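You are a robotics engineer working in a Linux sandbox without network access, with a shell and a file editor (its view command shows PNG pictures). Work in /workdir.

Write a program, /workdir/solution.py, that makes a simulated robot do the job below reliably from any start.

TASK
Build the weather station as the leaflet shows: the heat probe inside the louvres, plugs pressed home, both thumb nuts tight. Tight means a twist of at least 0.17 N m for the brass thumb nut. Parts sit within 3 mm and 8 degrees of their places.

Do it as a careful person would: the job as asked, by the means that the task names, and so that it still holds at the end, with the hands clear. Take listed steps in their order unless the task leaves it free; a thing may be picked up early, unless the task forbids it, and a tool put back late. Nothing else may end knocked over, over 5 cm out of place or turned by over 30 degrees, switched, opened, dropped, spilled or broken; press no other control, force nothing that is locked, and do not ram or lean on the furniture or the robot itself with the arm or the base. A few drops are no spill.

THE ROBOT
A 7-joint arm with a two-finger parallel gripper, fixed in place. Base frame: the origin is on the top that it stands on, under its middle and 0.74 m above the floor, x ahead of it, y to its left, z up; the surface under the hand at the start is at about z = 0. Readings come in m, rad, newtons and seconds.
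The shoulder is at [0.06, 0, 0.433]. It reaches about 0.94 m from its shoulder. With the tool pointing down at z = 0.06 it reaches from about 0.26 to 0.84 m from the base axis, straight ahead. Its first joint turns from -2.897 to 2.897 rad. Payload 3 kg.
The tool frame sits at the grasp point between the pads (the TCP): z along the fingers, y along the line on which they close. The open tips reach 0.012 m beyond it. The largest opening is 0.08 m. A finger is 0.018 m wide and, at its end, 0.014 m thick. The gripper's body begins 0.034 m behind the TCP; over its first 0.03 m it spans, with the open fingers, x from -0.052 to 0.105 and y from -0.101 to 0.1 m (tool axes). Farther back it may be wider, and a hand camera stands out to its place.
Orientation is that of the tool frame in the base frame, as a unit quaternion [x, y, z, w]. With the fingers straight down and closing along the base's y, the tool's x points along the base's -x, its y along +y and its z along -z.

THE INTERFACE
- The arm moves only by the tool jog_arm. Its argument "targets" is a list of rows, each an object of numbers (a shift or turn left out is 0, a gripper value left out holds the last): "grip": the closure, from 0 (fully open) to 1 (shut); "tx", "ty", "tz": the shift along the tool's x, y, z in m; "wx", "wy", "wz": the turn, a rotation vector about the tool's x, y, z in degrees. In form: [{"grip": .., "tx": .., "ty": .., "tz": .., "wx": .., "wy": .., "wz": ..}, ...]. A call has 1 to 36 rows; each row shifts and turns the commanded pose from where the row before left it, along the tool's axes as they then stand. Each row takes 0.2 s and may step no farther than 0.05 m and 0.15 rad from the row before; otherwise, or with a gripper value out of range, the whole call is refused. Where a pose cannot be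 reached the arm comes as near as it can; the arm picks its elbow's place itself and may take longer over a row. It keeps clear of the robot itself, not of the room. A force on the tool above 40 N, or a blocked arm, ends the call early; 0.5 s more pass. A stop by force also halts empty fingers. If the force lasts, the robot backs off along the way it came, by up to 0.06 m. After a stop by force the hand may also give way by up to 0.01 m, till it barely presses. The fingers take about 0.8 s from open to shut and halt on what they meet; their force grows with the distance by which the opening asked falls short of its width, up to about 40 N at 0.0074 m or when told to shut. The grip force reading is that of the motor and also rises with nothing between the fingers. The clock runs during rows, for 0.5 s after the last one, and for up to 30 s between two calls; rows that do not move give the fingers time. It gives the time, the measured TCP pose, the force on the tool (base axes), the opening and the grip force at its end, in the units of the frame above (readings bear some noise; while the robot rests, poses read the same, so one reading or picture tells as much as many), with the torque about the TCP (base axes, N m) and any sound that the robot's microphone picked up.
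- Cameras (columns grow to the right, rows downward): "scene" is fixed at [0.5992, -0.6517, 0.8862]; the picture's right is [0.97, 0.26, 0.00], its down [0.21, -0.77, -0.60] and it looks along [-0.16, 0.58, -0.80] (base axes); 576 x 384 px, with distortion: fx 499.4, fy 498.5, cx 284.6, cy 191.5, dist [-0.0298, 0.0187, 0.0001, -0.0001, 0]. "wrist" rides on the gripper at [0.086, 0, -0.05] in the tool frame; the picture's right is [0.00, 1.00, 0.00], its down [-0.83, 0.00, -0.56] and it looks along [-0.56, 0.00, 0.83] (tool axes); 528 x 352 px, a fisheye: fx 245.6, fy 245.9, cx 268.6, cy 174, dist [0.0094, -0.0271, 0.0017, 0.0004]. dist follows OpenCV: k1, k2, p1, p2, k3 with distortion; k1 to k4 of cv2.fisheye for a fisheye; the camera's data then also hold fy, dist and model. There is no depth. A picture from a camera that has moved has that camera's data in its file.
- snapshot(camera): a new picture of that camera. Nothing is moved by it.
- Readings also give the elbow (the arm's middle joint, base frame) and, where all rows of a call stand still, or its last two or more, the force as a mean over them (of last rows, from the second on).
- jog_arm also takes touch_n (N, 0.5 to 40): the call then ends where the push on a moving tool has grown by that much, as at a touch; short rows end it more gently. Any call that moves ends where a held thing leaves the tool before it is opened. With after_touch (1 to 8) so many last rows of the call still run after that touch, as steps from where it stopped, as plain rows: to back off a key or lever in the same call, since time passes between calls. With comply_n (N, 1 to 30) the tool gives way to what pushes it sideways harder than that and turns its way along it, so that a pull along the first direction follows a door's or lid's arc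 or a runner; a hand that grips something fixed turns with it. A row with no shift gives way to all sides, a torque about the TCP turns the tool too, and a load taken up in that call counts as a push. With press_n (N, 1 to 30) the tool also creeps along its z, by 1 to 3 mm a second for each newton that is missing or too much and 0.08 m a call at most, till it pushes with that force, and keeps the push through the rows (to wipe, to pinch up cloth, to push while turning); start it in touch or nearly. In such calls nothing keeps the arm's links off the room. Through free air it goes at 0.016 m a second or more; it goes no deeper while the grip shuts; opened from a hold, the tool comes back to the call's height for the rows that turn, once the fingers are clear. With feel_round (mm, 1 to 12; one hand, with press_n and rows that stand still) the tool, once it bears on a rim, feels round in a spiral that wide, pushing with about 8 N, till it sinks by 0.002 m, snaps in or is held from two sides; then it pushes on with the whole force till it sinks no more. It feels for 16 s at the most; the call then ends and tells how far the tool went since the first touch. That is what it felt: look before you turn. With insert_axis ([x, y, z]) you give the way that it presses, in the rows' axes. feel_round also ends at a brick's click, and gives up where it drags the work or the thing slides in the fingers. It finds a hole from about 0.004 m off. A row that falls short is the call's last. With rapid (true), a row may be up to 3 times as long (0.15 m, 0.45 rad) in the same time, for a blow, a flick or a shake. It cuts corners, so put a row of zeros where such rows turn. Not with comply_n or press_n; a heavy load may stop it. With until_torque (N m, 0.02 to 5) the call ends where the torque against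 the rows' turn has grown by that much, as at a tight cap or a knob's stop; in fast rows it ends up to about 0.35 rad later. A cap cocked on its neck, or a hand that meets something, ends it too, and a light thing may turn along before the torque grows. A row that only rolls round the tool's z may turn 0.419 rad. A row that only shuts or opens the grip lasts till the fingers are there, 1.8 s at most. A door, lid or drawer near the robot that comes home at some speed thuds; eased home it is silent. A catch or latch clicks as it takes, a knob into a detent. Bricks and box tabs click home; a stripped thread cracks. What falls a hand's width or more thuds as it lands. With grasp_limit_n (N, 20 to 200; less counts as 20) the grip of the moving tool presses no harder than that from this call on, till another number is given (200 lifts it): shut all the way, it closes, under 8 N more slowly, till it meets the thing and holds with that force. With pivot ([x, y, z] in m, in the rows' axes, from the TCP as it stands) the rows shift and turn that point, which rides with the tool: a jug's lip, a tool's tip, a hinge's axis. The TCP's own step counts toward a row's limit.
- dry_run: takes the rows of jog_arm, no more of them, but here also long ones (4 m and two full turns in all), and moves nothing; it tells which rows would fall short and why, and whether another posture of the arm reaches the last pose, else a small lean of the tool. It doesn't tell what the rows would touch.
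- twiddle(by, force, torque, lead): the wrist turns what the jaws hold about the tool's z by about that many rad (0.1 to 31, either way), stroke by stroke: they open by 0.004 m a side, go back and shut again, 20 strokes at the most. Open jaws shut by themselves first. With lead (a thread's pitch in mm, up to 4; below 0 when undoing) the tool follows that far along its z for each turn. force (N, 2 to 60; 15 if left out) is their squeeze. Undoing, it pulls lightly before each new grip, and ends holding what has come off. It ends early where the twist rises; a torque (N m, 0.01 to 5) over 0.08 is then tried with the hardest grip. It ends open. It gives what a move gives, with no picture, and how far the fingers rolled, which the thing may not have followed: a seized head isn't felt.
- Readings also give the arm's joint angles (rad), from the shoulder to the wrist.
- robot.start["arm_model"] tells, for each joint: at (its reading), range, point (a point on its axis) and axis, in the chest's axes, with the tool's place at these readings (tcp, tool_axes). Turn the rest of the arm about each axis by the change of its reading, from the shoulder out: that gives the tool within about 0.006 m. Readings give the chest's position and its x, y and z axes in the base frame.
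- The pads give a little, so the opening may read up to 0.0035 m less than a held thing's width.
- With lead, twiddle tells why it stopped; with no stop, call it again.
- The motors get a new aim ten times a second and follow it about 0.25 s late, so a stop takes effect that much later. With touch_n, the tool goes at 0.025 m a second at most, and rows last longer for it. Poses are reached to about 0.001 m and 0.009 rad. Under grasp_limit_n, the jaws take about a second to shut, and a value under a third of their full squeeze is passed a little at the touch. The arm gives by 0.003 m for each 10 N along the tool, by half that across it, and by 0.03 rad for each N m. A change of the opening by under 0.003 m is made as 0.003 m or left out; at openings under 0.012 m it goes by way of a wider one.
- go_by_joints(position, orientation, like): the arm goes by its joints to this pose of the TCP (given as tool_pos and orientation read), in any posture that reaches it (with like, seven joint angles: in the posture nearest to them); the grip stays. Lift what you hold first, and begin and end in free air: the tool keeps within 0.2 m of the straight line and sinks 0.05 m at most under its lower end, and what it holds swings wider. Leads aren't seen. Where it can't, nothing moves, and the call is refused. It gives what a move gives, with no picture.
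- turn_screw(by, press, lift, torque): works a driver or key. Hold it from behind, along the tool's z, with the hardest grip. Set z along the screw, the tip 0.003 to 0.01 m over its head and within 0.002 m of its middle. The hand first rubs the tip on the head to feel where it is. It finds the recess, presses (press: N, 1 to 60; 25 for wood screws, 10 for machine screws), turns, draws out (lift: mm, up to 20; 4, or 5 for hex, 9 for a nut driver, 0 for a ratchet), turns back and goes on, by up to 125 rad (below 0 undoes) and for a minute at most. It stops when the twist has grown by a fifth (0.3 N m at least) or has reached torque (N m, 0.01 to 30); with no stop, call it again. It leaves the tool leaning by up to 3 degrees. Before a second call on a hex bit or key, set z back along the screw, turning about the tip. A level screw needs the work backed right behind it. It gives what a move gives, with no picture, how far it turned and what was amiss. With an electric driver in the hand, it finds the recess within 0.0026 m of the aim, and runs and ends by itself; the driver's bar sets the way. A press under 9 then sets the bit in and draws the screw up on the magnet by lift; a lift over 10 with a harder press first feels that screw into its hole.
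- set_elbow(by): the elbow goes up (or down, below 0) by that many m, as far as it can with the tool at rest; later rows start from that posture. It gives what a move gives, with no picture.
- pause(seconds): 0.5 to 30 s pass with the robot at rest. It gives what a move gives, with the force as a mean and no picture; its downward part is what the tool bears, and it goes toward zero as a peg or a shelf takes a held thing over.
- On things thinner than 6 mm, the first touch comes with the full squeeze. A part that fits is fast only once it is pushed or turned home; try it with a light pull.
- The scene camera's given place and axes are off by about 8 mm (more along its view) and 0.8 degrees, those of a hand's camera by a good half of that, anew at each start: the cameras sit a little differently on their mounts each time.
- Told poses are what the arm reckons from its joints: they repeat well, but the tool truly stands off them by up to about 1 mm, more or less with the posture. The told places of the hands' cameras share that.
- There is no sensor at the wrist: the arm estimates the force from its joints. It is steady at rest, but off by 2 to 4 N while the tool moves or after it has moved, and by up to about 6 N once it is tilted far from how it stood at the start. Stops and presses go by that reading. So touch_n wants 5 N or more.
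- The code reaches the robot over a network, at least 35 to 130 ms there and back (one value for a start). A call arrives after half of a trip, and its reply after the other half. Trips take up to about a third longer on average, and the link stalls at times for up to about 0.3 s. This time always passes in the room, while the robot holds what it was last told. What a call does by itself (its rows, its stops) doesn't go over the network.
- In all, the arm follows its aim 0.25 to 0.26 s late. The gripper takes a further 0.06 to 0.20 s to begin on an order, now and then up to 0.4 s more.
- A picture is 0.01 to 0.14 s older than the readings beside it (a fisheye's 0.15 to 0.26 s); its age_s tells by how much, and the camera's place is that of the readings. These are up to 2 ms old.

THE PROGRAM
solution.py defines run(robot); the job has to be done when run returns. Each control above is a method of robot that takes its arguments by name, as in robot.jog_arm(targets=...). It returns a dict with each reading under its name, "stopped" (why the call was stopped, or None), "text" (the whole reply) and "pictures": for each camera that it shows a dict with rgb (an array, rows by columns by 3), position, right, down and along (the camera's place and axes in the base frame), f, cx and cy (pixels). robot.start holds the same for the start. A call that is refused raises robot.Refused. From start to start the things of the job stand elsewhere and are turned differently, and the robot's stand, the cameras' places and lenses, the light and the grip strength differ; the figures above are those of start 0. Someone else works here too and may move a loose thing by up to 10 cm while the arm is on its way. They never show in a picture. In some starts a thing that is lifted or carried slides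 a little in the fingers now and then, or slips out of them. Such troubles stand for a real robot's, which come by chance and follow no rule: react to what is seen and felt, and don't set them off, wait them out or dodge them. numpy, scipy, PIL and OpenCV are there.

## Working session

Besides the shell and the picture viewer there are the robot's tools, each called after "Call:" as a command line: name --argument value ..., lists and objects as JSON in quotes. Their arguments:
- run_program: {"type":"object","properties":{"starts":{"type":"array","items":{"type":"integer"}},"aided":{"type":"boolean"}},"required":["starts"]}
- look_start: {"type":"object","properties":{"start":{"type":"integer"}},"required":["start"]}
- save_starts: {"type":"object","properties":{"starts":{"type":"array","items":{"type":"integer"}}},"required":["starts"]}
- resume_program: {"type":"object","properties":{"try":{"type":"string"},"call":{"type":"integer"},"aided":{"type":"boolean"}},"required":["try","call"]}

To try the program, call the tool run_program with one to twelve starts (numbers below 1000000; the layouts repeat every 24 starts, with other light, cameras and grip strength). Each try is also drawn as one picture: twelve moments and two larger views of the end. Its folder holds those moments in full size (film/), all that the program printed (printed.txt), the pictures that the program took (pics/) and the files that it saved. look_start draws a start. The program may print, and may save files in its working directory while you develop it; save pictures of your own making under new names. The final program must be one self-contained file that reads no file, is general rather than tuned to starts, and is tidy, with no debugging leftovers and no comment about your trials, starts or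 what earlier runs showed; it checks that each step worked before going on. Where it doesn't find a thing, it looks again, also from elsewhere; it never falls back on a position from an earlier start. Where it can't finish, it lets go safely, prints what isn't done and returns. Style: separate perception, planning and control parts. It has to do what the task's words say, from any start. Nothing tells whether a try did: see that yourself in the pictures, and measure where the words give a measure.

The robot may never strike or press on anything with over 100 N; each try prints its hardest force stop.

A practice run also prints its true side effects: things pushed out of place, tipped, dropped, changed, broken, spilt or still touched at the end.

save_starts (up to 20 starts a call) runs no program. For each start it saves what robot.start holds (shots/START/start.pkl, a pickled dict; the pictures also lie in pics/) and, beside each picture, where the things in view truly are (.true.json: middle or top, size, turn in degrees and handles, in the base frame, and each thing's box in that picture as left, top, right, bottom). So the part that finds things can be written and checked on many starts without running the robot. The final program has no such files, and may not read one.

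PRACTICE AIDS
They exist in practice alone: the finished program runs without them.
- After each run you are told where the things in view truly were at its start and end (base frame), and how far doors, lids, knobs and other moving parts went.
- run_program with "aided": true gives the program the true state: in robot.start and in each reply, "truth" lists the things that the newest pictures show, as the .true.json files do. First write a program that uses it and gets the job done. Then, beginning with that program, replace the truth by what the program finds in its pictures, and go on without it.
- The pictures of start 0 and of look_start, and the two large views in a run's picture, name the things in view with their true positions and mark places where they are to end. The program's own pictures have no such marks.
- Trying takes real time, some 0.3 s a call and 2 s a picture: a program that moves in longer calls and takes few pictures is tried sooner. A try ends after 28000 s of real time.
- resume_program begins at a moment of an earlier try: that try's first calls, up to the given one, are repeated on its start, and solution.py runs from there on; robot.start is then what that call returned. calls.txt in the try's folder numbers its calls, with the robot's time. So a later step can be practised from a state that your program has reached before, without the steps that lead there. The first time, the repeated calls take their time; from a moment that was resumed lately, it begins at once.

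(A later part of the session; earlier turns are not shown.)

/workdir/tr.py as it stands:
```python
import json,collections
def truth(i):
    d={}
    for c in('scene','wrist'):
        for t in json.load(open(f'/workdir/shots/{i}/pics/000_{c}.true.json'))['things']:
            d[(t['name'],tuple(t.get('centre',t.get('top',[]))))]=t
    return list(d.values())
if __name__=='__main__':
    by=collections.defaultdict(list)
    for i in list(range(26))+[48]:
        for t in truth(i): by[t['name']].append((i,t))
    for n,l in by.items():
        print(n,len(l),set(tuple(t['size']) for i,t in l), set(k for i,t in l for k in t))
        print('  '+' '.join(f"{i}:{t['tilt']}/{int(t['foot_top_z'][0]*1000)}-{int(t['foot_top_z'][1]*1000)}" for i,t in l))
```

```bash
cd /workdir; cat > base0.py <<'E'
import numpy as np, cv2, pickle, os
from scipy.spatial.transform import Rotation as Rot
def unit(v): v=np.asarray(v,float); return v/np.linalg.norm(v)
def Rz(a): return Rot.from_rotvec([0,0,a]).as_matrix()
def Rv(v): return Rot.from_rotvec(v).as_matrix()
DOWN=np.diag([-1.,1,-1])
def camR(p): return np.array([p['right'],p['down'],p['along']]).T
def ray(p,uv):
    uv=np.asarray(uv,float).reshape(-1,1,2)
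    K=np.array([[p['f'],0,p['cx']],[0,p['fy'],p['cy']],[0,0,1]])
    if p['model']=='fisheye': n=cv2.fisheye.undistortPoints(uv,K,np.array(p['dist']))
    else: n=cv2.undistortPoints(uv,K,np.array(p['dist']))
    n=n.reshape(-1,2); d=np.c_[n,np.ones(len(n))]@camR(p).T
    return d/np.linalg.norm(d,axis=1)[:,None]
def hit(p,uv,z):
    d=ray(p,uv); o=np.array(p['position']); return o+d*((z-o[2])/d[:,2])[:,None]
CAM_P=np.array([0.086,0,-0.05]); CAM_R=np.array([[0,1,0],[-0.8268,0,-0.5626],[-0.5626,0,0.8268]]).T
class Arm:
    def __init__(s,robot):
        s.r=robot; s.last=robot.start; s.sync(); s.n=0; s.log=[]
    def meas(s): return np.array(s.last['tool_pos']),Rot.from_quat(s.last['orientation']).as_matrix()
    def sync(s): s.p,s.R=s.meas()
    def rows(s,p,R,step=0.045,turn=0.14,p0=None,R0=None):
        p0=s.p if p0 is None else p0; R0=s.R if R0 is None else R0
        w=Rot.from_matrix(R0.T@R).as_rotvec(); d=np.asarray(p)-p0
        n=max(1,int(np.ceil(max(np.linalg.norm(d)/step,np.linalg.norm(w)/turn))))
        out=[]
        for i in range(n):
            t=(R0@Rv(w*i/n)).T@d/n; ww=np.degrees(w/n)
            out.append(dict(tx=t[0],ty=t[1],tz=t[2],wx=ww[0],wy=ww[1],wz=ww[2]))
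        return [{k:float(v) for k,v in r.items()} for r in out]
    def move(s,p,R=None,step=0.045,turn=0.14,**kw):
        R=s.R if R is None else R
        rows=s.rows(p,R,step,turn)
        for i in range(0,len(rows),36):
            s.last=s.r.jog_arm(targets=rows[i:i+36],**kw)
            if s.last['stopped']:
                print('STOP',s.last['stopped']); s.sync(); return False
        s.p,s.R=np.array(p,float),R
        return True
    def grip(s,g,**kw):
        s.last=s.r.jog_arm(targets=[dict(grip=float(g))],**kw); return s.last
    def snap(s,cam='wrist',tag=''):
        r=s.r.snapshot(camera=cam); r['tag']=tag; s.log.append(r); return r
    def save(s): pickle.dump(s.log,open('log.pkl','wb'))
def view_pose(target,az,el,dist):
    """camera looks at target, heading az, pitched down el."""
    a=np.array([np.cos(az)*np.cos(el),np.sin(az)*np.cos(el),-np.sin(el)])
    right=np.array([-np.sin(az),np.cos(az),0]); down=np.cross(a,right)
    R=np.array([right,down,a]).T@CAM_R.T
    U,_,V=np.linalg.svd(R); R=U@V
    return np.asarray(target)-a*dist-R@CAM_P,R
E
python3 -c "
from base0 import *
s=pickle.load(open('shots/0/start.pkl','rb')); p=s['pictures']['scene']
b=hit(p,[(324,122),(433,248)],0); print(b)
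for z in (0.2,0.25,0.3,0.35): print(z,hit(p,[(388,12),(535,133)],z))
print(hit(p,[(251,189),(292,170),(344,240),(299,261)],0.012))
print(hit(p,[(186,150),(291,93),(469,303),(326,384)],0.006))
print(hit(p,[(276,265),(310,311),(384,316),(332,272),(349,296)],0.012),hit(p,[(365,312)],0.05))
for i in range(25):
    s=pickle.load(open(f'shots/{i}/start.pkl','rb')); w=s['pictures']['wrist']; R=Rot.from_quat(s['orientation']).as_matrix()
    print(i,s['tool_pos'],s['orientation'],s['chest position'],np.round(s['chest axes'][0],3),(R.T@(w['position']-s['tool_pos'])).round(4),(R.T@w['along']).round(3),w['f'],w['model'],w['rgb'].shape,s['pictures']['scene']['position'])
"
```

```text
[[ 4.65670343e-01  2.18636274e-01  0.00000000e+00]
 [ 7.58226063e-01 -7.44733407e-02 -1.11022302e-16]]
0.2 [[0.56411175 0.41607823 0.2       ]
 [0.88773487 0.09886378 0.2       ]]
0.25 [[0.56666846 0.33827451 0.25      ]
 [0.86671076 0.04417391 0.25      ]]
0.3 [[ 0.56922517  0.26047079  0.3       ]
 [ 0.84568665 -0.01051596  0.3       ]]
0.35 [[ 0.57178187  0.18266708  0.35      ]
 [ 0.82466254 -0.06520583  0.35      ]]
[[ 0.35688088 -0.03513424  0.012     ]
 [ 0.43012875  0.04025573  0.012     ]
 [ 0.57869926 -0.11032115  0.012     ]
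 [ 0.50196506 -0.18109796  0.012     ]]
[[ 0.17351962  0.03906325  0.006     ]
 [ 0.3619462   0.29278102  0.006     ]
 [ 0.834084   -0.18206708  0.006     ]
 [ 0.60417794 -0.39752823  0.006     ]]
[[ 0.46042632 -0.20151616  0.012     ]
 [ 0.54728703 -0.27776297  0.012     ]
 [ 0.68149633 -0.25202694  0.012     ]
 [ 0.57005466 -0.18797786  0.012     ]
 [ 0.61157058 -0.22933178  0.012     ]] [[ 0.6442092  -0.27063067  0.05      ]]
0 [0.3838, -0.3853, 0.2808] [-0.001, 1.0, -0.001, 0.0] [-0.0001, -0.0, 0.4328] [1. 0. 0.] [ 0.0863  0.0009 -0.0496] [-0.563 -0.001  0.827] 245.6 fisheye (352, 528, 3) [ 0.5992 -0.6517  0.8862]
1 [0.3171, 0.3672, 0.3026] [0.0, 1.0, 0.0, 0.0] [-0.0001, 0.0002, 0.4329] [1. 0. 0.] [ 0.0864 -0.0014 -0.0497] [-0.561 -0.     0.828] 245.6 fisheye (352, 528, 3) [ 0.9148 -0.2434  0.8012]
2 [0.4374, -0.1693, 0.301] [0.0, 1.0, 0.0, 0.0] [-0.0001, -0.0001, 0.4332] [ 1. -0.  0.] [ 0.0874 -0.0013 -0.049 ] [-0.562  0.     0.827] 245.6 fisheye (352, 528, 3) [ 0.9372 -0.1437  0.8707]
3 [0.5123, 0.0802, 0.2486] [0.0, 1.0, 0.0, 0.0] [-0.0, 0.0, 0.4328] [ 1. -0.  0.] [ 0.0852  0.0003 -0.0498] [-0.563  0.     0.826] 245.6 fisheye (352, 528, 3) [ 0.967  -0.0189  0.963 ]
4 [0.4426, 0.1088, 0.3173] [0.002, 1.0, 0.0, -0.001] [-0.0, 0.0001, 0.4329] [1. 0. 0.] [ 0.0871  0.0002 -0.0498] [-0.562  0.001  0.827] 245.6 fisheye (352, 528, 3) [ 0.4916 -0.7843  0.7684]
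5 [0.4919, 0.1651, 0.3448] [0.0, 1.0, 0.0, 0.0] [0.0001, -0.0001, 0.4331] [1. 0. 0.] [ 0.0851  0.     -0.0501] [-0.561 -0.     0.828] 245.6 fisheye (352, 528, 3) [ 0.4589 -0.1594  1.4588]
6 [0.2575, 0.3277, 0.3044] [0.0, 1.0, 0.001, 0.001] [0.0001, 0.0, 0.4331] [ 1. -0.  0.] [ 0.0858  0.001  -0.05  ] [-0.562 -0.     0.827] 245.6 fisheye (352, 528, 3) [ 1.0633 -0.0833  0.8233]
7 [0.3885, -0.1965, 0.2573] [-0.002, 1.0, -0.001, 0.0] [-0.0001, -0.0002, 0.433] [1. 0. 0.] [ 0.0873 -0.0011 -0.0496] [-0.563  0.001  0.827] 245.6 fisheye (352, 528, 3) [ 0.4561 -0.7533  0.8975]
8 [0.1207, -0.4214, 0.2803] [-0.001, 1.0, 0.0, 0.0] [0.0001, -0.0001, 0.4331] [1. 0. 0.] [ 0.086   0.0009 -0.0497] [-0.562  0.002  0.827] 245.6 fisheye (352, 528, 3) [-0.1356 -0.8642  0.9014]
9 [0.5197, 0.2049, 0.2799] [0.0, 1.0, 0.0, 0.0] [0.0001, -0.0, 0.4331] [ 1. -0.  0.] [ 0.0845  0.0001 -0.0495] [-0.564 -0.001  0.826] 245.6 fisheye (352, 528, 3) [ 0.5067 -0.271   1.4088]
10 [0.3945, 0.2825, 0.2545] [0.0, 1.0, 0.0, 0.0] [-0.0001, -0.0001, 0.4329] [1. 0. 0.] [ 0.0852  0.0013 -0.0498] [-0.56  -0.002  0.828] 245.6 fisheye (352, 528, 3) [ 0.9121 -0.2987  0.8447]
11 [0.5125, 0.0825, 0.3015] [0.001, 1.0, 0.0, 0.0] [-0.0, 0.0001, 0.4331] [ 1. -0.  0.] [ 0.0867 -0.0011 -0.05  ] [-0.563  0.     0.827] 245.6 fisheye (352, 528, 3) [ 0.9619 -0.1113  0.8883]
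12 [0.504, 0.0711, 0.2516] [0.001, 1.0, 0.0, -0.001] [-0.0001, 0.0002, 0.433] [ 1. -0.  0.] [ 0.0848  0.     -0.0496] [-0.562 -0.     0.827] 245.6 fisheye (352, 528, 3) [ 0.9476 -0.0291  0.8759]
13 [0.4021, 0.3862, 0.2666] [0.002, 1.0, 0.0, 0.0] [0.0001, -0.0, 0.4331] [1. 0. 0.] [ 0.0867 -0.0017 -0.0496] [-0.563  0.002  0.827] 245.6 fisheye (352, 528, 3) [ 0.0454 -0.2529  0.7759]
14 [0.4511, -0.2217, 0.3047] [0.0, 1.0, -0.001, 0.001] [0.0001, 0.0001, 0.4331] [1. 0. 0.] [ 0.0849 -0.0003 -0.0498] [-0.563  0.001  0.827] 245.6 fisheye (352, 528, 3) [ 0.5183 -0.762   0.8817]
15 [-0.0741, -0.4515, 0.2867] [0.0, 1.0, 0.0, 0.0] [0.0001, -0.0001, 0.433] [1. 0. 0.] [ 0.0873  0.0012 -0.0496] [-0.563 -0.     0.827] 245.6 fisheye (352, 528, 3) [-0.0587 -0.8641  0.8069]
16 [0.4539, 0.1702, 0.2767] [0.0, 1.0, 0.0, -0.001] [0.0, 0.0001, 0.4329] [ 1. -0.  0.] [ 0.0875  0.0007 -0.0492] [-0.563  0.     0.827] 245.6 fisheye (352, 528, 3) [ 0.9672 -0.3782  0.688 ]
17 [0.4557, -0.1664, 0.3126] [0.0, 1.0, 0.0, 0.0] [0.0, 0.0001, 0.4331] [1. 0. 0.] [ 0.086  -0.0017 -0.0496] [-0.563  0.     0.826] 245.6 fisheye (352, 528, 3) [ 0.4022 -0.6404  0.548 ]
18 [0.5183, 0.2112, 0.3244] [0.0, 1.0, 0.0, 0.0] [0.0, -0.0, 0.4331] [1. 0. 0.] [ 0.0868  0.0005 -0.0501] [-0.562  0.     0.827] 245.6 fisheye (352, 528, 3) [ 0.2894 -0.2874  1.0696]
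19 [0.507, -0.0889, 0.3125] [0.0, 1.0, 0.0, 0.0] [0.0, -0.0001, 0.433] [ 1. -0.  0.] [ 0.0869  0.0013 -0.0497] [-0.562 -0.001  0.827] 245.6 fisheye (352, 528, 3) [ 0.9555 -0.0499  0.9287]
20 [0.4852, -0.0081, 0.296] [-0.003, 1.0, 0.0, 0.002] [-0.0001, 0.0, 0.433] [ 1. -0.  0.] [ 0.0859  0.0011 -0.0498] [-0.561  0.     0.828] 245.6 fisheye (352, 528, 3) [ 1.0031 -0.3181  0.7737]
21 [0.2175, 0.4339, 0.2978] [0.0, 1.0, 0.0, 0.0] [-0.0001, 0.0001, 0.433] [1. 0. 0.] [ 0.0852  0.0001 -0.0501] [-0.563  0.001  0.827] 245.6 fisheye (352, 528, 3) [ 0.9209 -0.2407  0.73  ]
22 [0.4603, 0.1615, 0.274] [0.001, 1.0, 0.0, -0.001] [-0.0001, 0.0, 0.433] [ 1. -0.  0.] [ 0.0861 -0.0014 -0.0498] [-0.563  0.002  0.826] 245.6 fisheye (352, 528, 3) [-0.1867  0.0704  0.8531]
23 [0.4849, 0.0166, 0.2718] [0.001, 1.0, -0.001, 0.001] [0.0002, 0.0002, 0.433] [ 1. -0.  0.] [ 0.0874 -0.0011 -0.0498] [-0.563  0.001  0.827] 245.6 fisheye (352, 528, 3) [ 1.0008 -0.0361  0.8806]
24 [0.3564, -0.2813, 0.2572] [0.001, 1.0, -0.001, 0.001] [0.0001, 0.0, 0.4328] [1. 0. 0.] [ 0.086  -0.0009 -0.0499] [-0.562  0.001  0.827] 245.6 fisheye (352, 528, 3) [ 0.4695 -0.8275  0.7451]
```

```bash
cd /workdir; python3 -c "
from base0 import *
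from tr import truth
ims=[]
for i in range(26):
    T=truth(i)
    hp=[t for t in T if t['name']=='heat probe'][0]; ca=[t for t in T if t['name']=='cross arm'][0]
    a=np.radians(ca['yaw']); o=np.array(hp['centre'])
    L=lambda c:(Rz(-a)@(np.array(c)-o))[:2].round(3)
    r=[(round(float(np.hypot(t['centre'][0]-0.06,t['centre'][1])),3),t['name']) for t in T]
    print(i,hp['centre'][:2],hp['yaw'],ca['yaw'],L(ca['centre']),'robot',L([0.06,0,0]),min(r),max(r))
"
```

```text
0 [0.509, -0.233] -45.0 -45.0 [-0.065  0.215] robot [-0.482 -0.153] (0.143, 'screen louvre') (0.718, 'cup wheel')
1 [0.625, 0.195] 0.0 0.0 [-0.065  0.215] robot [-0.565 -0.195] (0.247, 'screen louvre') (0.789, 'cup wheel')
2 [0.625, 0.195] 0.0 0.0 [-0.065  0.215] robot [-0.565 -0.195] (0.247, 'screen louvre') (0.775, 'cup wheel')
3 [0.575, 0.195] 0.0 0.0 [-0.065  0.215] robot [-0.515 -0.195] (0.308, 'screen louvre') (0.819, 'cup wheel')
4 [0.509, -0.233] -45.0 -45.0 [-0.065  0.215] robot [-0.482 -0.153] (0.172, 'screen louvre') (0.7, 'cup wheel')
5 [0.625, 0.195] 0.0 0.0 [-0.065  0.215] robot [-0.565 -0.195] (0.247, 'screen louvre') (0.85, 'cup wheel')
6 [0.675, 0.195] 0.0 0.0 [-0.065  0.215] robot [-0.615 -0.195] (0.277, 'screen louvre') (0.836, 'cup wheel')
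7 [0.509, -0.233] -45.0 -45.0 [-0.065  0.215] robot [-0.482 -0.153] (0.168, 'screen louvre') (0.731, 'cup wheel')
8 [0.195, -0.525] -90.0 -90.0 [-0.065  0.215] robot [-0.525 -0.135] (0.174, 'screen louvre') (0.736, 'cup wheel')
9 [0.625, 0.195] 0.0 0.0 [-0.065  0.215] robot [-0.565 -0.195] (0.247, 'screen louvre') (0.834, 'cup wheel')
10 [0.575, 0.195] 0.0 0.0 [-0.065  0.215] robot [-0.515 -0.195] (0.301, 'screen louvre') (0.775, 'cup wheel')
11 [0.625, 0.195] 0.0 0.0 [-0.065  0.215] robot [-0.565 -0.195] (0.247, 'screen louvre') (0.826, 'cup wheel')
12 [0.625, 0.195] 0.0 0.0 [-0.065  0.215] robot [-0.565 -0.195] (0.247, 'screen louvre') (0.797, 'cup wheel')
13 [0.675, 0.195] 0.0 0.0 [-0.065  0.215] robot [-0.615 -0.195] (0.277, 'screen louvre') (0.797, 'cup wheel')
14 [0.544, -0.269] -45.0 -45.0 [-0.064  0.216] robot [-0.532 -0.152] (0.193, 'screen louvre') (0.771, 'cup wheel')
15 [0.195, -0.475] -90.0 -90.0 [-0.065  0.215] robot [-0.475 -0.135] (0.233, 'screen louvre') (0.694, 'cup wheel')
16 [0.575, 0.195] 0.0 0.0 [-0.065  0.215] robot [-0.515 -0.195] (0.235, 'screen louvre') (0.77, 'cup wheel')
17 [0.474, -0.198] -45.0 -45.0 [-0.065  0.215] robot [-0.433 -0.153] (0.139, 'brass thumb nut') (0.721, 'cup wheel')
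18 [0.509, -0.233] -45.0 -45.0 [-0.065  0.215] robot [-0.482 -0.153] (0.172, 'screen louvre') (0.75, 'cup wheel')
19 [0.625, 0.195] 0.0 0.0 [-0.065  0.215] robot [-0.565 -0.195] (0.247, 'screen louvre') (0.855, 'cup wheel')
20 [0.675, 0.195] 0.0 0.0 [-0.065  0.215] robot [-0.615 -0.195] (0.25, 'screen louvre') (0.81, 'cup wheel')
21 [0.575, 0.195] 0.0 0.0 [-0.065  0.215] robot [-0.515 -0.195] (0.242, 'screen louvre') (0.806, 'cup wheel')
22 [0.525, 0.195] 0.0 0.0 [-0.065  0.215] robot [-0.465 -0.195] (0.24, 'screen louvre') (0.731, 'cup wheel')
23 [0.675, 0.195] 0.0 0.0 [-0.065  0.215] robot [-0.615 -0.195] (0.277, 'screen louvre') (0.836, 'cup wheel')
24 [0.509, -0.233] -45.0 -45.0 [-0.065  0.215] robot [-0.482 -0.153] (0.143, 'screen louvre') (0.718, 'cup wheel')
25 [0.625, 0.195] 0.0 0.0 [-0.065  0.215] robot [-0.565 -0.195] (0.285, 'screen louvre') (0.789, 'cup wheel')
```

Call:
look_start --start 25

```text
time_s: 0.0
tool_pos: [0.5569, 0.0572, 0.2492]
orientation: [0.003, 1.0, 0.001, -0.001]
ft_force: [0.0, 0.0, 0.0]
moment: [0.0, 0.0, 0.0]
finger_gap: 0.0799
gripper_force: 0.0
joint angles: [0.105, 0.162, 0.009, 2.398, 0.0, 0.583, 0.12]
elbow: [0.191, 0.015, 0.7319]
chest position: [0.0002, -0.0, 0.4331]
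chest axes: [[1.0, -0.0004, 0.0], [0.0004, 1.0, 0.0], [0.0, 0.0, 1.0]]
pictures: runs/003_start25/pics/000_scene.png, runs/003_start25/pics/000_wrist.png
```

```bash
cd /workdir; cat > ex1.py <<'E'
def run(robot):
    print(os.getcwd(), os.listdir('.'), [a for a in dir(robot) if not a.startswith('_')])
    A=Arm(robot); T=robot.start['truth']; print(T)
    T=T['things'] if isinstance(T,dict) else T
    hp=[t for t in T if t['name']=='heat probe'][0]; a=np.radians(hp['yaw']); o=np.array(hp['centre'])*[1,1,0]
    W=lambda q:o+Rz(a)@np.array(q)
    A.move(A.p*[1,1,0]+[0,0,0.33])
    def leaf(u,v): return W([-0.35+0.415*u,0.289+0.134*v,0.27*v])
    p,R=view_pose(leaf(0.5,0.6),a+np.pi/2,np.radians(35),0.3); A.move(p,R); A.move(p,R); r=A.snap(); print(r['text'], r.keys())
    for v,us in((0.78,(0.12,0.3,0.5,0.7,0.88)),(0.47,(0.88,0.7,0.5,0.3,0.12)),(0.2,(0.12,0.4,0.78))):
        for u in us:
            p,R=view_pose(leaf(u,v),a+np.pi/2,np.radians(30 if v>0.5 else 38 if v>0.3 else 48),0.135 if v>0.3 else 0.17)
            A.move(p,R,step=0.03); A.move(p,R); r=A.snap(); print(u,v,p,r['tool_pos'],r['time_s'])
    A.move(A.p+[0,0,0.15]+Rz(a)@[0,-0.05,0])
    for q in ([-0.14,0.08,0],[0.0,0.08,0],[0.14,0.08,0]):
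        p,R=view_pose(W(q),a+np.pi/2,np.radians(56),0.28); A.move(p,R); A.move(p,R); r=A.snap(); print(r['truth'])
    A.snap('scene')
    A.save()
E
cat base0.py ex1.py > solution.py
```

```text
(no output)
```

Call:
run_program --starts '[22]' --aided true

```text
start 22: the program crashed; ended at 8 s after 7 calls; force stops 0; side effects: none; picture: runs/004_start22/film.png
truly, at the start (base frame, m): purple cell pack middle [0.509, 0.142, 0.016], turned 152.0 degrees; screen louvre middle [0.299, 0.02, 0.008], turned 70.0 degrees; screen louvre middle [0.097, 0.3, 0.014], turned 0.0 degrees; screen louvre middle [0.108, 0.396, 0.014], turned -94.0 degrees; screen louvre middle [0.209, 0.23, 0.014], turned 90.0 degrees; screen louvre middle [0.209, 0.368, 0.014], turned 90.0 degrees; screen roof middle [0.32, 0.41, 0.021], turned 0.0 degrees; cup wheel middle [0.658, 0.42, 0.022], turned -7.0 degrees; wind vane middle [0.574, 0.343, 0.022], turned -73.0 degrees; heat probe middle [0.525, 0.195, 0.039], turned 0.0 degrees; smoke sniffer middle [0.471, 0.04, 0.013], turned -170.0 degrees; logger board middle [0.523, 0.236, 0.016], turned 103.0 degrees; radio module middle [0.529, 0.321, 0.014], turned 7.0 degrees; brass thumb nut middle [0.31, 0.142, 0.008], turned -139.0 degrees; brass thumb nut middle [0.687, 0.101, 0.007], turned 151.0 degrees; cross arm middle [0.46, 0.41, 0.037], turned 0.0 degrees
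truly, at the end (base frame, m): purple cell pack middle [0.509, 0.142, 0.016], turned 152.0 degrees; screen louvre middle [0.097, 0.3, 0.014], turned 0.0 degrees; screen louvre middle [0.108, 0.396, 0.014], turned -94.0 degrees; screen louvre middle [0.209, 0.23, 0.014], turned 90.0 degrees; screen louvre middle [0.209, 0.368, 0.014], turned 90.0 degrees; screen roof middle [0.32, 0.41, 0.021], turned 0.0 degrees; cup wheel middle [0.658, 0.42, 0.022], turned -7.0 degrees; wind vane middle [0.574, 0.343, 0.022], turned -73.0 degrees; heat probe middle [0.525, 0.195, 0.039], turned 0.0 degrees; logger board middle [0.523, 0.236, 0.016], turned 103.0 degrees; radio module middle [0.529, 0.321, 0.014], turned 7.0 degrees; brass thumb nut middle [0.31, 0.142, 0.008], turned -139.0 degrees; cross arm middle [0.46, 0.41, 0.037], turned 0.0 degrees; stub aerial middle [0.465, 0.188, 0.049], turned 0.0 degrees; solar panel middle [0.653, 0.252, 0.032], turned 158.0 degrees; weather leaflet middle [0.403, 0.583, 0.133], turned 0.0 degrees
0.014], 'size': [0.1, 0.056, 0.015], 'yaw': 0.0, 'tilt': 0, 'foot_top_z': [0.006, 0.021]}, {'name': 'screen louvre', 'centre': [0.108, 0.396, 0.014], 'size': [0.1, 0.056, 0.015], 'yaw': -94.0, 'tilt': 0, 'foot_top_z': [0.006, 0.021]}, {'name': 'screen louvre', 'centre': [0.209, 0.23, 0.014], 'size': [0.1, 0.056, 0.015], 'yaw': 90.0, 'tilt': 0, 'foot_top_z': [0.006, 0.021]}, {'name': 'screen louvre', 'centre': [0.209, 0.368, 0.014], 'size': [0.1, 0.056, 0.015], 'yaw': 90.0, 'tilt': 0, 'foot_top_z': [0.006, 0.021]}, {'name': 'screen roof', 'centre': [0.32, 0.41, 0.021], 'size': [0.1, 0.056, 0.029], 'yaw': 0.0, 'tilt': 0, 'foot_top_z': [0.006, 0.035]}, {'name': 'cup wheel', 'centre': [0.658, 0.42, 0.022], 'size': [0.06, 0.067, 0.032], 'yaw': -7.0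, 'tilt': 0, 'foot_top_z': [0.006, 0.038]}, {'name': 'wind vane', 'centre': [0.574, 0.343, 0.022], 'size': [0.071, 0.016, 0.032], 'yaw': -73.0, 'tilt': 0, 'foot_top_z': [0.006, 0.038]}, {'name': 'heat probe', 'centre': [0.525, 0.195, 0.039], 'size': [0.014, 0.014, 0.063], 'yaw': 0.0, 'tilt': 0, 'foot_top_z': [0.007, 0.07]}, {'name': 'smoke sniffer', 'centre': [0.471, 0.04, 0.013], 'size': [0.019, 0.019, 0.027], 'yaw': -170.0, 'tilt': 0, 'foot_top_z': [0.0, 0.027]}, {'name': 'logger board', 'centre': [0.523, 0.236, 0.016], 'size': [0.028, 0.052, 0.024], 'yaw': 103.0, 'tilt': 33, 'foot_top_z': [-0.001, 0.034]}, {'name': 'radio module', 'centre': [0.529, 0.321, 0.014], 'size': [0.018, 0.026, 0.016], 'yaw': 7.0, 'tilt': 0, 'foot_top_z': [0.006, 0.022]}, {'name': 'brass thumb nut', 'centre': [0.31, 0.142, 0.008], 'size': [0.025, 0.025, 0.014], 'yaw': -139.0, 'tilt': 8, 'foot_top_z': [-0.001, 0.017]}, {'name': 'brass thumb nut', 'centre': [0.687, 0.101, 0.007], 'size': [0.025, 0.025, 0.014], 'yaw': 151.0, 'tilt': 0, 'foot_top_z': [0.0, 0.014]}, {'name': 'cross arm', 'centre': [0.46, 0.41, 0.037], 'size': [0.108, 0.014, 0.059], 'yaw': 0.0, 'tilt': 0, 'foot_top_z': [0.007, 0.066]}]
taken dict_keys(['stopped', 'text', 'taken', 'truth', 'pictures', 'tag'])
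Traceback (most recent call last):
  File "solution.py", line 65, in run
    A.move(p,R,step=0.03); A.move(p,R); r=A.snap(); print(u,v,p,r['tool_pos'],r['time_s'])
                                                                ~^^^^^^^^^^^^
KeyError: 'tool_pos'
```

```bash
cd /workdir; ls -R runs | head -80
```

```text
runs:
003_start25
004_start22

runs/003_start25:
pics

runs/003_start25/pics:
000_scene.json
000_scene.png
000_wrist.json
000_wrist.png

runs/004_start22:
calls.txt
film
film.png
pics
printed.txt
solution.py

runs/004_start22/film:
00_0s.png
01_0s.png
02_0s.png
03_7s.png
04_7s.png
05_7s.png
06_7s.png
07_7s.png
08_7s.png
09_8s.png
10_8s.png
11_8s.png

runs/004_start22/pics:
000_scene.json
000_scene.png
000_wrist.json
000_wrist.png
004_wrist.json
004_wrist.png
008_wrist.json
008_wrist.png
```

```bash
cd /workdir; head -c 400 runs/004_start22/printed.txt; cat runs/004_start22/calls.txt | cut -c1-200; sed -i "s/r\['tag'\]=tag;/r['tag']=tag; r['last']={k:v for k,v in s.last.items() if k not in('pictures','truth')}; r['cmd']=(s.p,s.R);/" base0.py; sed -i "s/print(T)//; s/r\['tool_pos'\],r\['time_s'\]/A.last['tool_pos'],A.last['time_s'],A.last['pictures'].keys()/; s/; print(r\['truth'\])//" ex1.py; cat base0.py ex1.py > solution.py
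```

```text
/workdir/runs/004_start22 ['.link', 'solution.py', 'printed.txt', 'pics'] ['Refused', 'start']
[{'name': 'purple cell pack', 'centre': [0.509, 0.142, 0.016], 'size': [0.028, 0.044, 0.022], 'yaw': 152.0, 'tilt': 11, 'foot_top_z': [0.0, 0.031]}, {'name': 'screen louvre', 'centre': [0.299, 0.02, 0.008], 'size': [0.1, 0.056, 0.015], 'yaw': 70.0, 'tilt': 0, 'foot_top_z': [0.0, 0.015]}, {'name': 'screen1 1.0 s jog_arm
2 4.0 s jog_arm
3 4.8 s jog_arm
4 4.8 s snapshot
5 7.0 s jog_arm
6 7.7 s jog_arm
7 7.8 s snapshot
```

Call:
run_program --starts '[22]' --aided true

```text
start 22: the program ran to its end; ended at 40 s after 54 calls; force stops 0; side effects: none; picture: runs/005_start22/film.png
truly, at the start (base frame, m): purple cell pack middle [0.509, 0.142, 0.016], turned 152.0 degrees; screen louvre middle [0.299, 0.02, 0.008], turned 70.0 degrees; screen louvre middle [0.097, 0.3, 0.014], turned 0.0 degrees; screen louvre middle [0.108, 0.396, 0.014], turned -94.0 degrees; screen louvre middle [0.209, 0.23, 0.014], turned 90.0 degrees; screen louvre middle [0.209, 0.368, 0.014], turned 90.0 degrees; screen roof middle [0.32, 0.41, 0.021], turned 0.0 degrees; cup wheel middle [0.658, 0.42, 0.022], turned -7.0 degrees; wind vane middle [0.574, 0.343, 0.022], turned -73.0 degrees; heat probe middle [0.525, 0.195, 0.039], turned 0.0 degrees; smoke sniffer middle [0.471, 0.04, 0.013], turned -170.0 degrees; logger board middle [0.523, 0.236, 0.016], turned 103.0 degrees; radio module middle [0.529, 0.321, 0.014], turned 7.0 degrees; brass thumb nut middle [0.31, 0.142, 0.008], turned -139.0 degrees; brass thumb nut middle [0.687, 0.101, 0.007], turned 151.0 degrees; cross arm middle [0.46, 0.41, 0.037], turned 0.0 degrees
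truly, at the end (base frame, m): purple cell pack middle [0.509, 0.142, 0.016], turned 152.0 degrees; screen louvre middle [0.299, 0.02, 0.008], turned 70.0 degrees; screen louvre middle [0.097, 0.3, 0.014], turned 0.0 degrees; screen louvre middle [0.108, 0.396, 0.014], turned -94.0 degrees; screen louvre middle [0.209, 0.23, 0.014], turned 90.0 degrees; screen louvre middle [0.209, 0.368, 0.014], turned 90.0 degrees; screen roof middle [0.32, 0.41, 0.021], turned 0.0 degrees; cup wheel middle [0.658, 0.42, 0.022], turned -7.0 degrees; wind vane middle [0.574, 0.343, 0.022], turned -73.0 degrees; heat probe middle [0.525, 0.195, 0.039], turned 0.0 degrees; smoke sniffer middle [0.471, 0.04, 0.013], turned -170.0 degrees; logger board middle [0.523, 0.236, 0.016], turned 103.0 degrees; radio module middle [0.529, 0.321, 0.014], turned 7.0 degrees; brass thumb nut middle [0.31, 0.142, 0.008], turned -139.0 degrees; brass thumb nut middle [0.687, 0.101, 0.007], turned 151.0 degrees; cross arm middle [0.46, 0.41, 0.037], turned 0.0 degrees
/workdir/runs/005_start22 ['.link', 'solution.py', 'printed.txt', 'pics'] ['Refused', 'start']
taken dict_keys(['stopped', 'text', 'taken', 'truth', 'pictures', 'tag', 'last', 'cmd'])
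0.12 0.78 [0.2248     0.57079109 0.27045592] [0.2238, 0.5702, 0.2697] 7.7 dict_keys([])
0.3 0.78 [0.2995     0.57079109 0.27045592] [0.2986, 0.5709, 0.2699] 9.7 dict_keys([])
0.5 0.78 [0.3825     0.57079109 0.27045592] [0.3818, 0.5705, 0.2702] 11.6 dict_keys([])
0.7 0.78 [0.4655     0.57079109 0.27045592] [0.465, 0.5707, 0.2698] 13.5 dict_keys([])
0.88 0.78 [0.5402     0.57079109 0.27045592] [0.5397, 0.5711, 0.2699] 15.5 dict_keys([])
0.88 0.47 [0.5402     0.53775396 0.18864079] [0.5396, 0.5377, 0.1887] 17.4 dict_keys([])
0.7 0.47 [0.4655     0.53775396 0.18864079] [0.4648, 0.5381, 0.1883] 19.4 dict_keys([])
0.5 0.47 [0.3825     0.53775396 0.18864079] [0.3817, 0.5378, 0.1882] 21.3 dict_keys([])
0.3 0.47 [0.2995     0.53775396 0.18864079] [0.2986, 0.5372, 0.1879] 23.2 dict_keys([])
0.12 0.47 [0.2248     0.53775396 0.18864079] [0.2241, 0.5373, 0.1883] 25.2 dict_keys([])
0.12 0.2 [0.2248     0.48901572 0.14241496] [0.2242, 0.4892, 0.1422] 27.1 dict_keys([])
0.4 0.2 [0.341      0.48901572 0.14241496] [0.3404, 0.4885, 0.1417] 29.2 dict_keys([])
0.78 0.2 [0.4987     0.48901572 0.14241496] [0.4979, 0.4888, 0.1417] 31.8 dict_keys([])
```

```bash
cd /workdir; ls runs/005*/ runs/005*/pics
```

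```text
runs/005_start22/:
calls.txt
film
film.png
log.pkl
pics
printed.txt
solution.py

runs/005_start22/pics:
000_scene.json
000_scene.png
000_wrist.json
000_wrist.png
004_wrist.json
004_wrist.png
008_wrist.json
008_wrist.png
011_wrist.json
011_wrist.png
014_wrist.json
014_wrist.png
018_wrist.json
018_wrist.png
021_wrist.json
021_wrist.png
024_wrist.json
024_wrist.png
028_wrist.json
028_wrist.png
031_wrist.json
031_wrist.png
034_wrist.json
034_wrist.png
038_wrist.json
038_wrist.png
041_wrist.json
041_wrist.png
044_wrist.json
044_wrist.png
048_wrist.json
048_wrist.png
052_wrist.json
052_wrist.png
056_wrist.json
056_wrist.png
059_wrist.json
059_wrist.png
060_scene.json
060_scene.png
```

```bash
cd /workdir; cat >> base0.py <<'E'
def proj(p,X):
    c=(np.asarray(X,float)-p['position'])@camR(p)
    r=np.hypot(c[...,0],c[...,1]); k=p['dist']
    if p['model']=='fisheye':
        t=np.arctan2(r,c[...,2]); s=t*(1+k[0]*t**2+k[1]*t**4+k[2]*t**6+k[3]*t**8)/np.maximum(r,1e-12)
    else:
        q=(r/c[...,2])**2; s=(1+k[0]*q+k[1]*q*q)/c[...,2]
    return np.stack([p['cx']+p['f']*s*c[...,0],p['cy']+p['fy']*s*c[...,1]],-1)
E
python3 -c "
from base0 import *
L=pickle.load(open('runs/005_start22/log.pkl','rb'))
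seen={}
for r in L:
    for t in r['truth']: seen[t['name']]=t
for n,t in seen.items(): print(t)
o=np.array([0.525,0.195,0])
def leaf(u,v): return o+np.stack([-0.35+0.415*u,0.289+0.134*v,0.27*v],-1)
cs=[(u,v) for v,us in((0.78,(0.12,0.3,0.5,0.7,0.88)),(0.47,(0.88,0.7,0.5,0.3,0.12)),(0.2,(0.12,0.4,0.78))) for u in us]
ims=[]
for (u,v),r in zip(cs,L[1:]):
    p=r['pictures']['wrist']
    U,V=np.meshgrid(np.linspace(u-0.17,u+0.19,600),np.linspace(v+0.2,v-0.22,500))
    m=proj(p,leaf(U,V)).astype(np.float32)
    ims.append(cv2.remap(p['rgb'][:,:,::-1],m[...,0],m[...,1],cv2.INTER_CUBIC))
cv2.imwrite('v/a.png',np.vstack([np.hstack(ims[0:3]),np.hstack(ims[3:5]+[ims[9]])]))
cv2.imwrite('v/b.png',np.vstack([np.hstack(ims[8:5:-1]),np.hstack([ims[5],ims[10],ims[11]])]))
cv2.imwrite('v/c.png',cv2.resize(L[13]['pictures']['wrist']['rgb'][:,:,::-1],None,fx=3,fy=3,interpolation=cv2.INTER_CUBIC))
"
```

```text
{'name': 'purple cell pack', 'centre': [0.509, 0.142, 0.016], 'size': [0.028, 0.044, 0.022], 'yaw': 152.0, 'tilt': 11, 'foot_top_z': [0.0, 0.031]}
{'name': 'screen louvre', 'centre': [0.209, 0.368, 0.014], 'size': [0.1, 0.056, 0.015], 'yaw': 90.0, 'tilt': 0, 'foot_top_z': [0.006, 0.021]}
{'name': 'screen roof', 'centre': [0.32, 0.41, 0.021], 'size': [0.1, 0.056, 0.029], 'yaw': 0.0, 'tilt': 0, 'foot_top_z': [0.006, 0.035]}
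{'name': 'cup wheel', 'centre': [0.658, 0.42, 0.022], 'size': [0.06, 0.067, 0.032], 'yaw': -7.0, 'tilt': 0, 'foot_top_z': [0.006, 0.038]}
{'name': 'wind vane', 'centre': [0.574, 0.343, 0.022], 'size': [0.071, 0.016, 0.032], 'yaw': -73.0, 'tilt': 0, 'foot_top_z': [0.006, 0.038]}
{'name': 'heat probe', 'centre': [0.525, 0.195, 0.039], 'size': [0.014, 0.014, 0.063], 'yaw': 0.0, 'tilt': 0, 'foot_top_z': [0.007, 0.07]}
{'name': 'smoke sniffer', 'centre': [0.471, 0.04, 0.013], 'size': [0.019, 0.019, 0.027], 'yaw': -170.0, 'tilt': 0, 'foot_top_z': [0.0, 0.027]}
{'name': 'logger board', 'centre': [0.523, 0.236, 0.016], 'size': [0.028, 0.052, 0.024], 'yaw': 103.0, 'tilt': 33, 'foot_top_z': [-0.001, 0.034]}
{'name': 'radio module', 'centre': [0.529, 0.321, 0.014], 'size': [0.018, 0.026, 0.016], 'yaw': 7.0, 'tilt': 0, 'foot_top_z': [0.006, 0.022]}
{'name': 'brass thumb nut', 'centre': [0.687, 0.101, 0.007], 'size': [0.025, 0.025, 0.014], 'yaw': 151.0, 'tilt': 0, 'foot_top_z': [0.0, 0.014]}
{'name': 'cross arm', 'centre': [0.46, 0.41, 0.037], 'size': [0.108, 0.014, 0.059], 'yaw': 0.0, 'tilt': 0, 'foot_top_z': [0.007, 0.066]}
{'name': 'stub aerial', 'centre': [0.465, 0.188, 0.049], 'size': [0.013, 0.013, 0.083], 'yaw': 0.0, 'tilt': 0, 'foot_top_z': [0.007, 0.09]}
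{'name': 'solar panel', 'centre': [0.653, 0.252, 0.032], 'size': [0.052, 0.04, 0.052], 'yaw': 158.0, 'tilt': 0, 'foot_top_z': [0.006, 0.058]}
```

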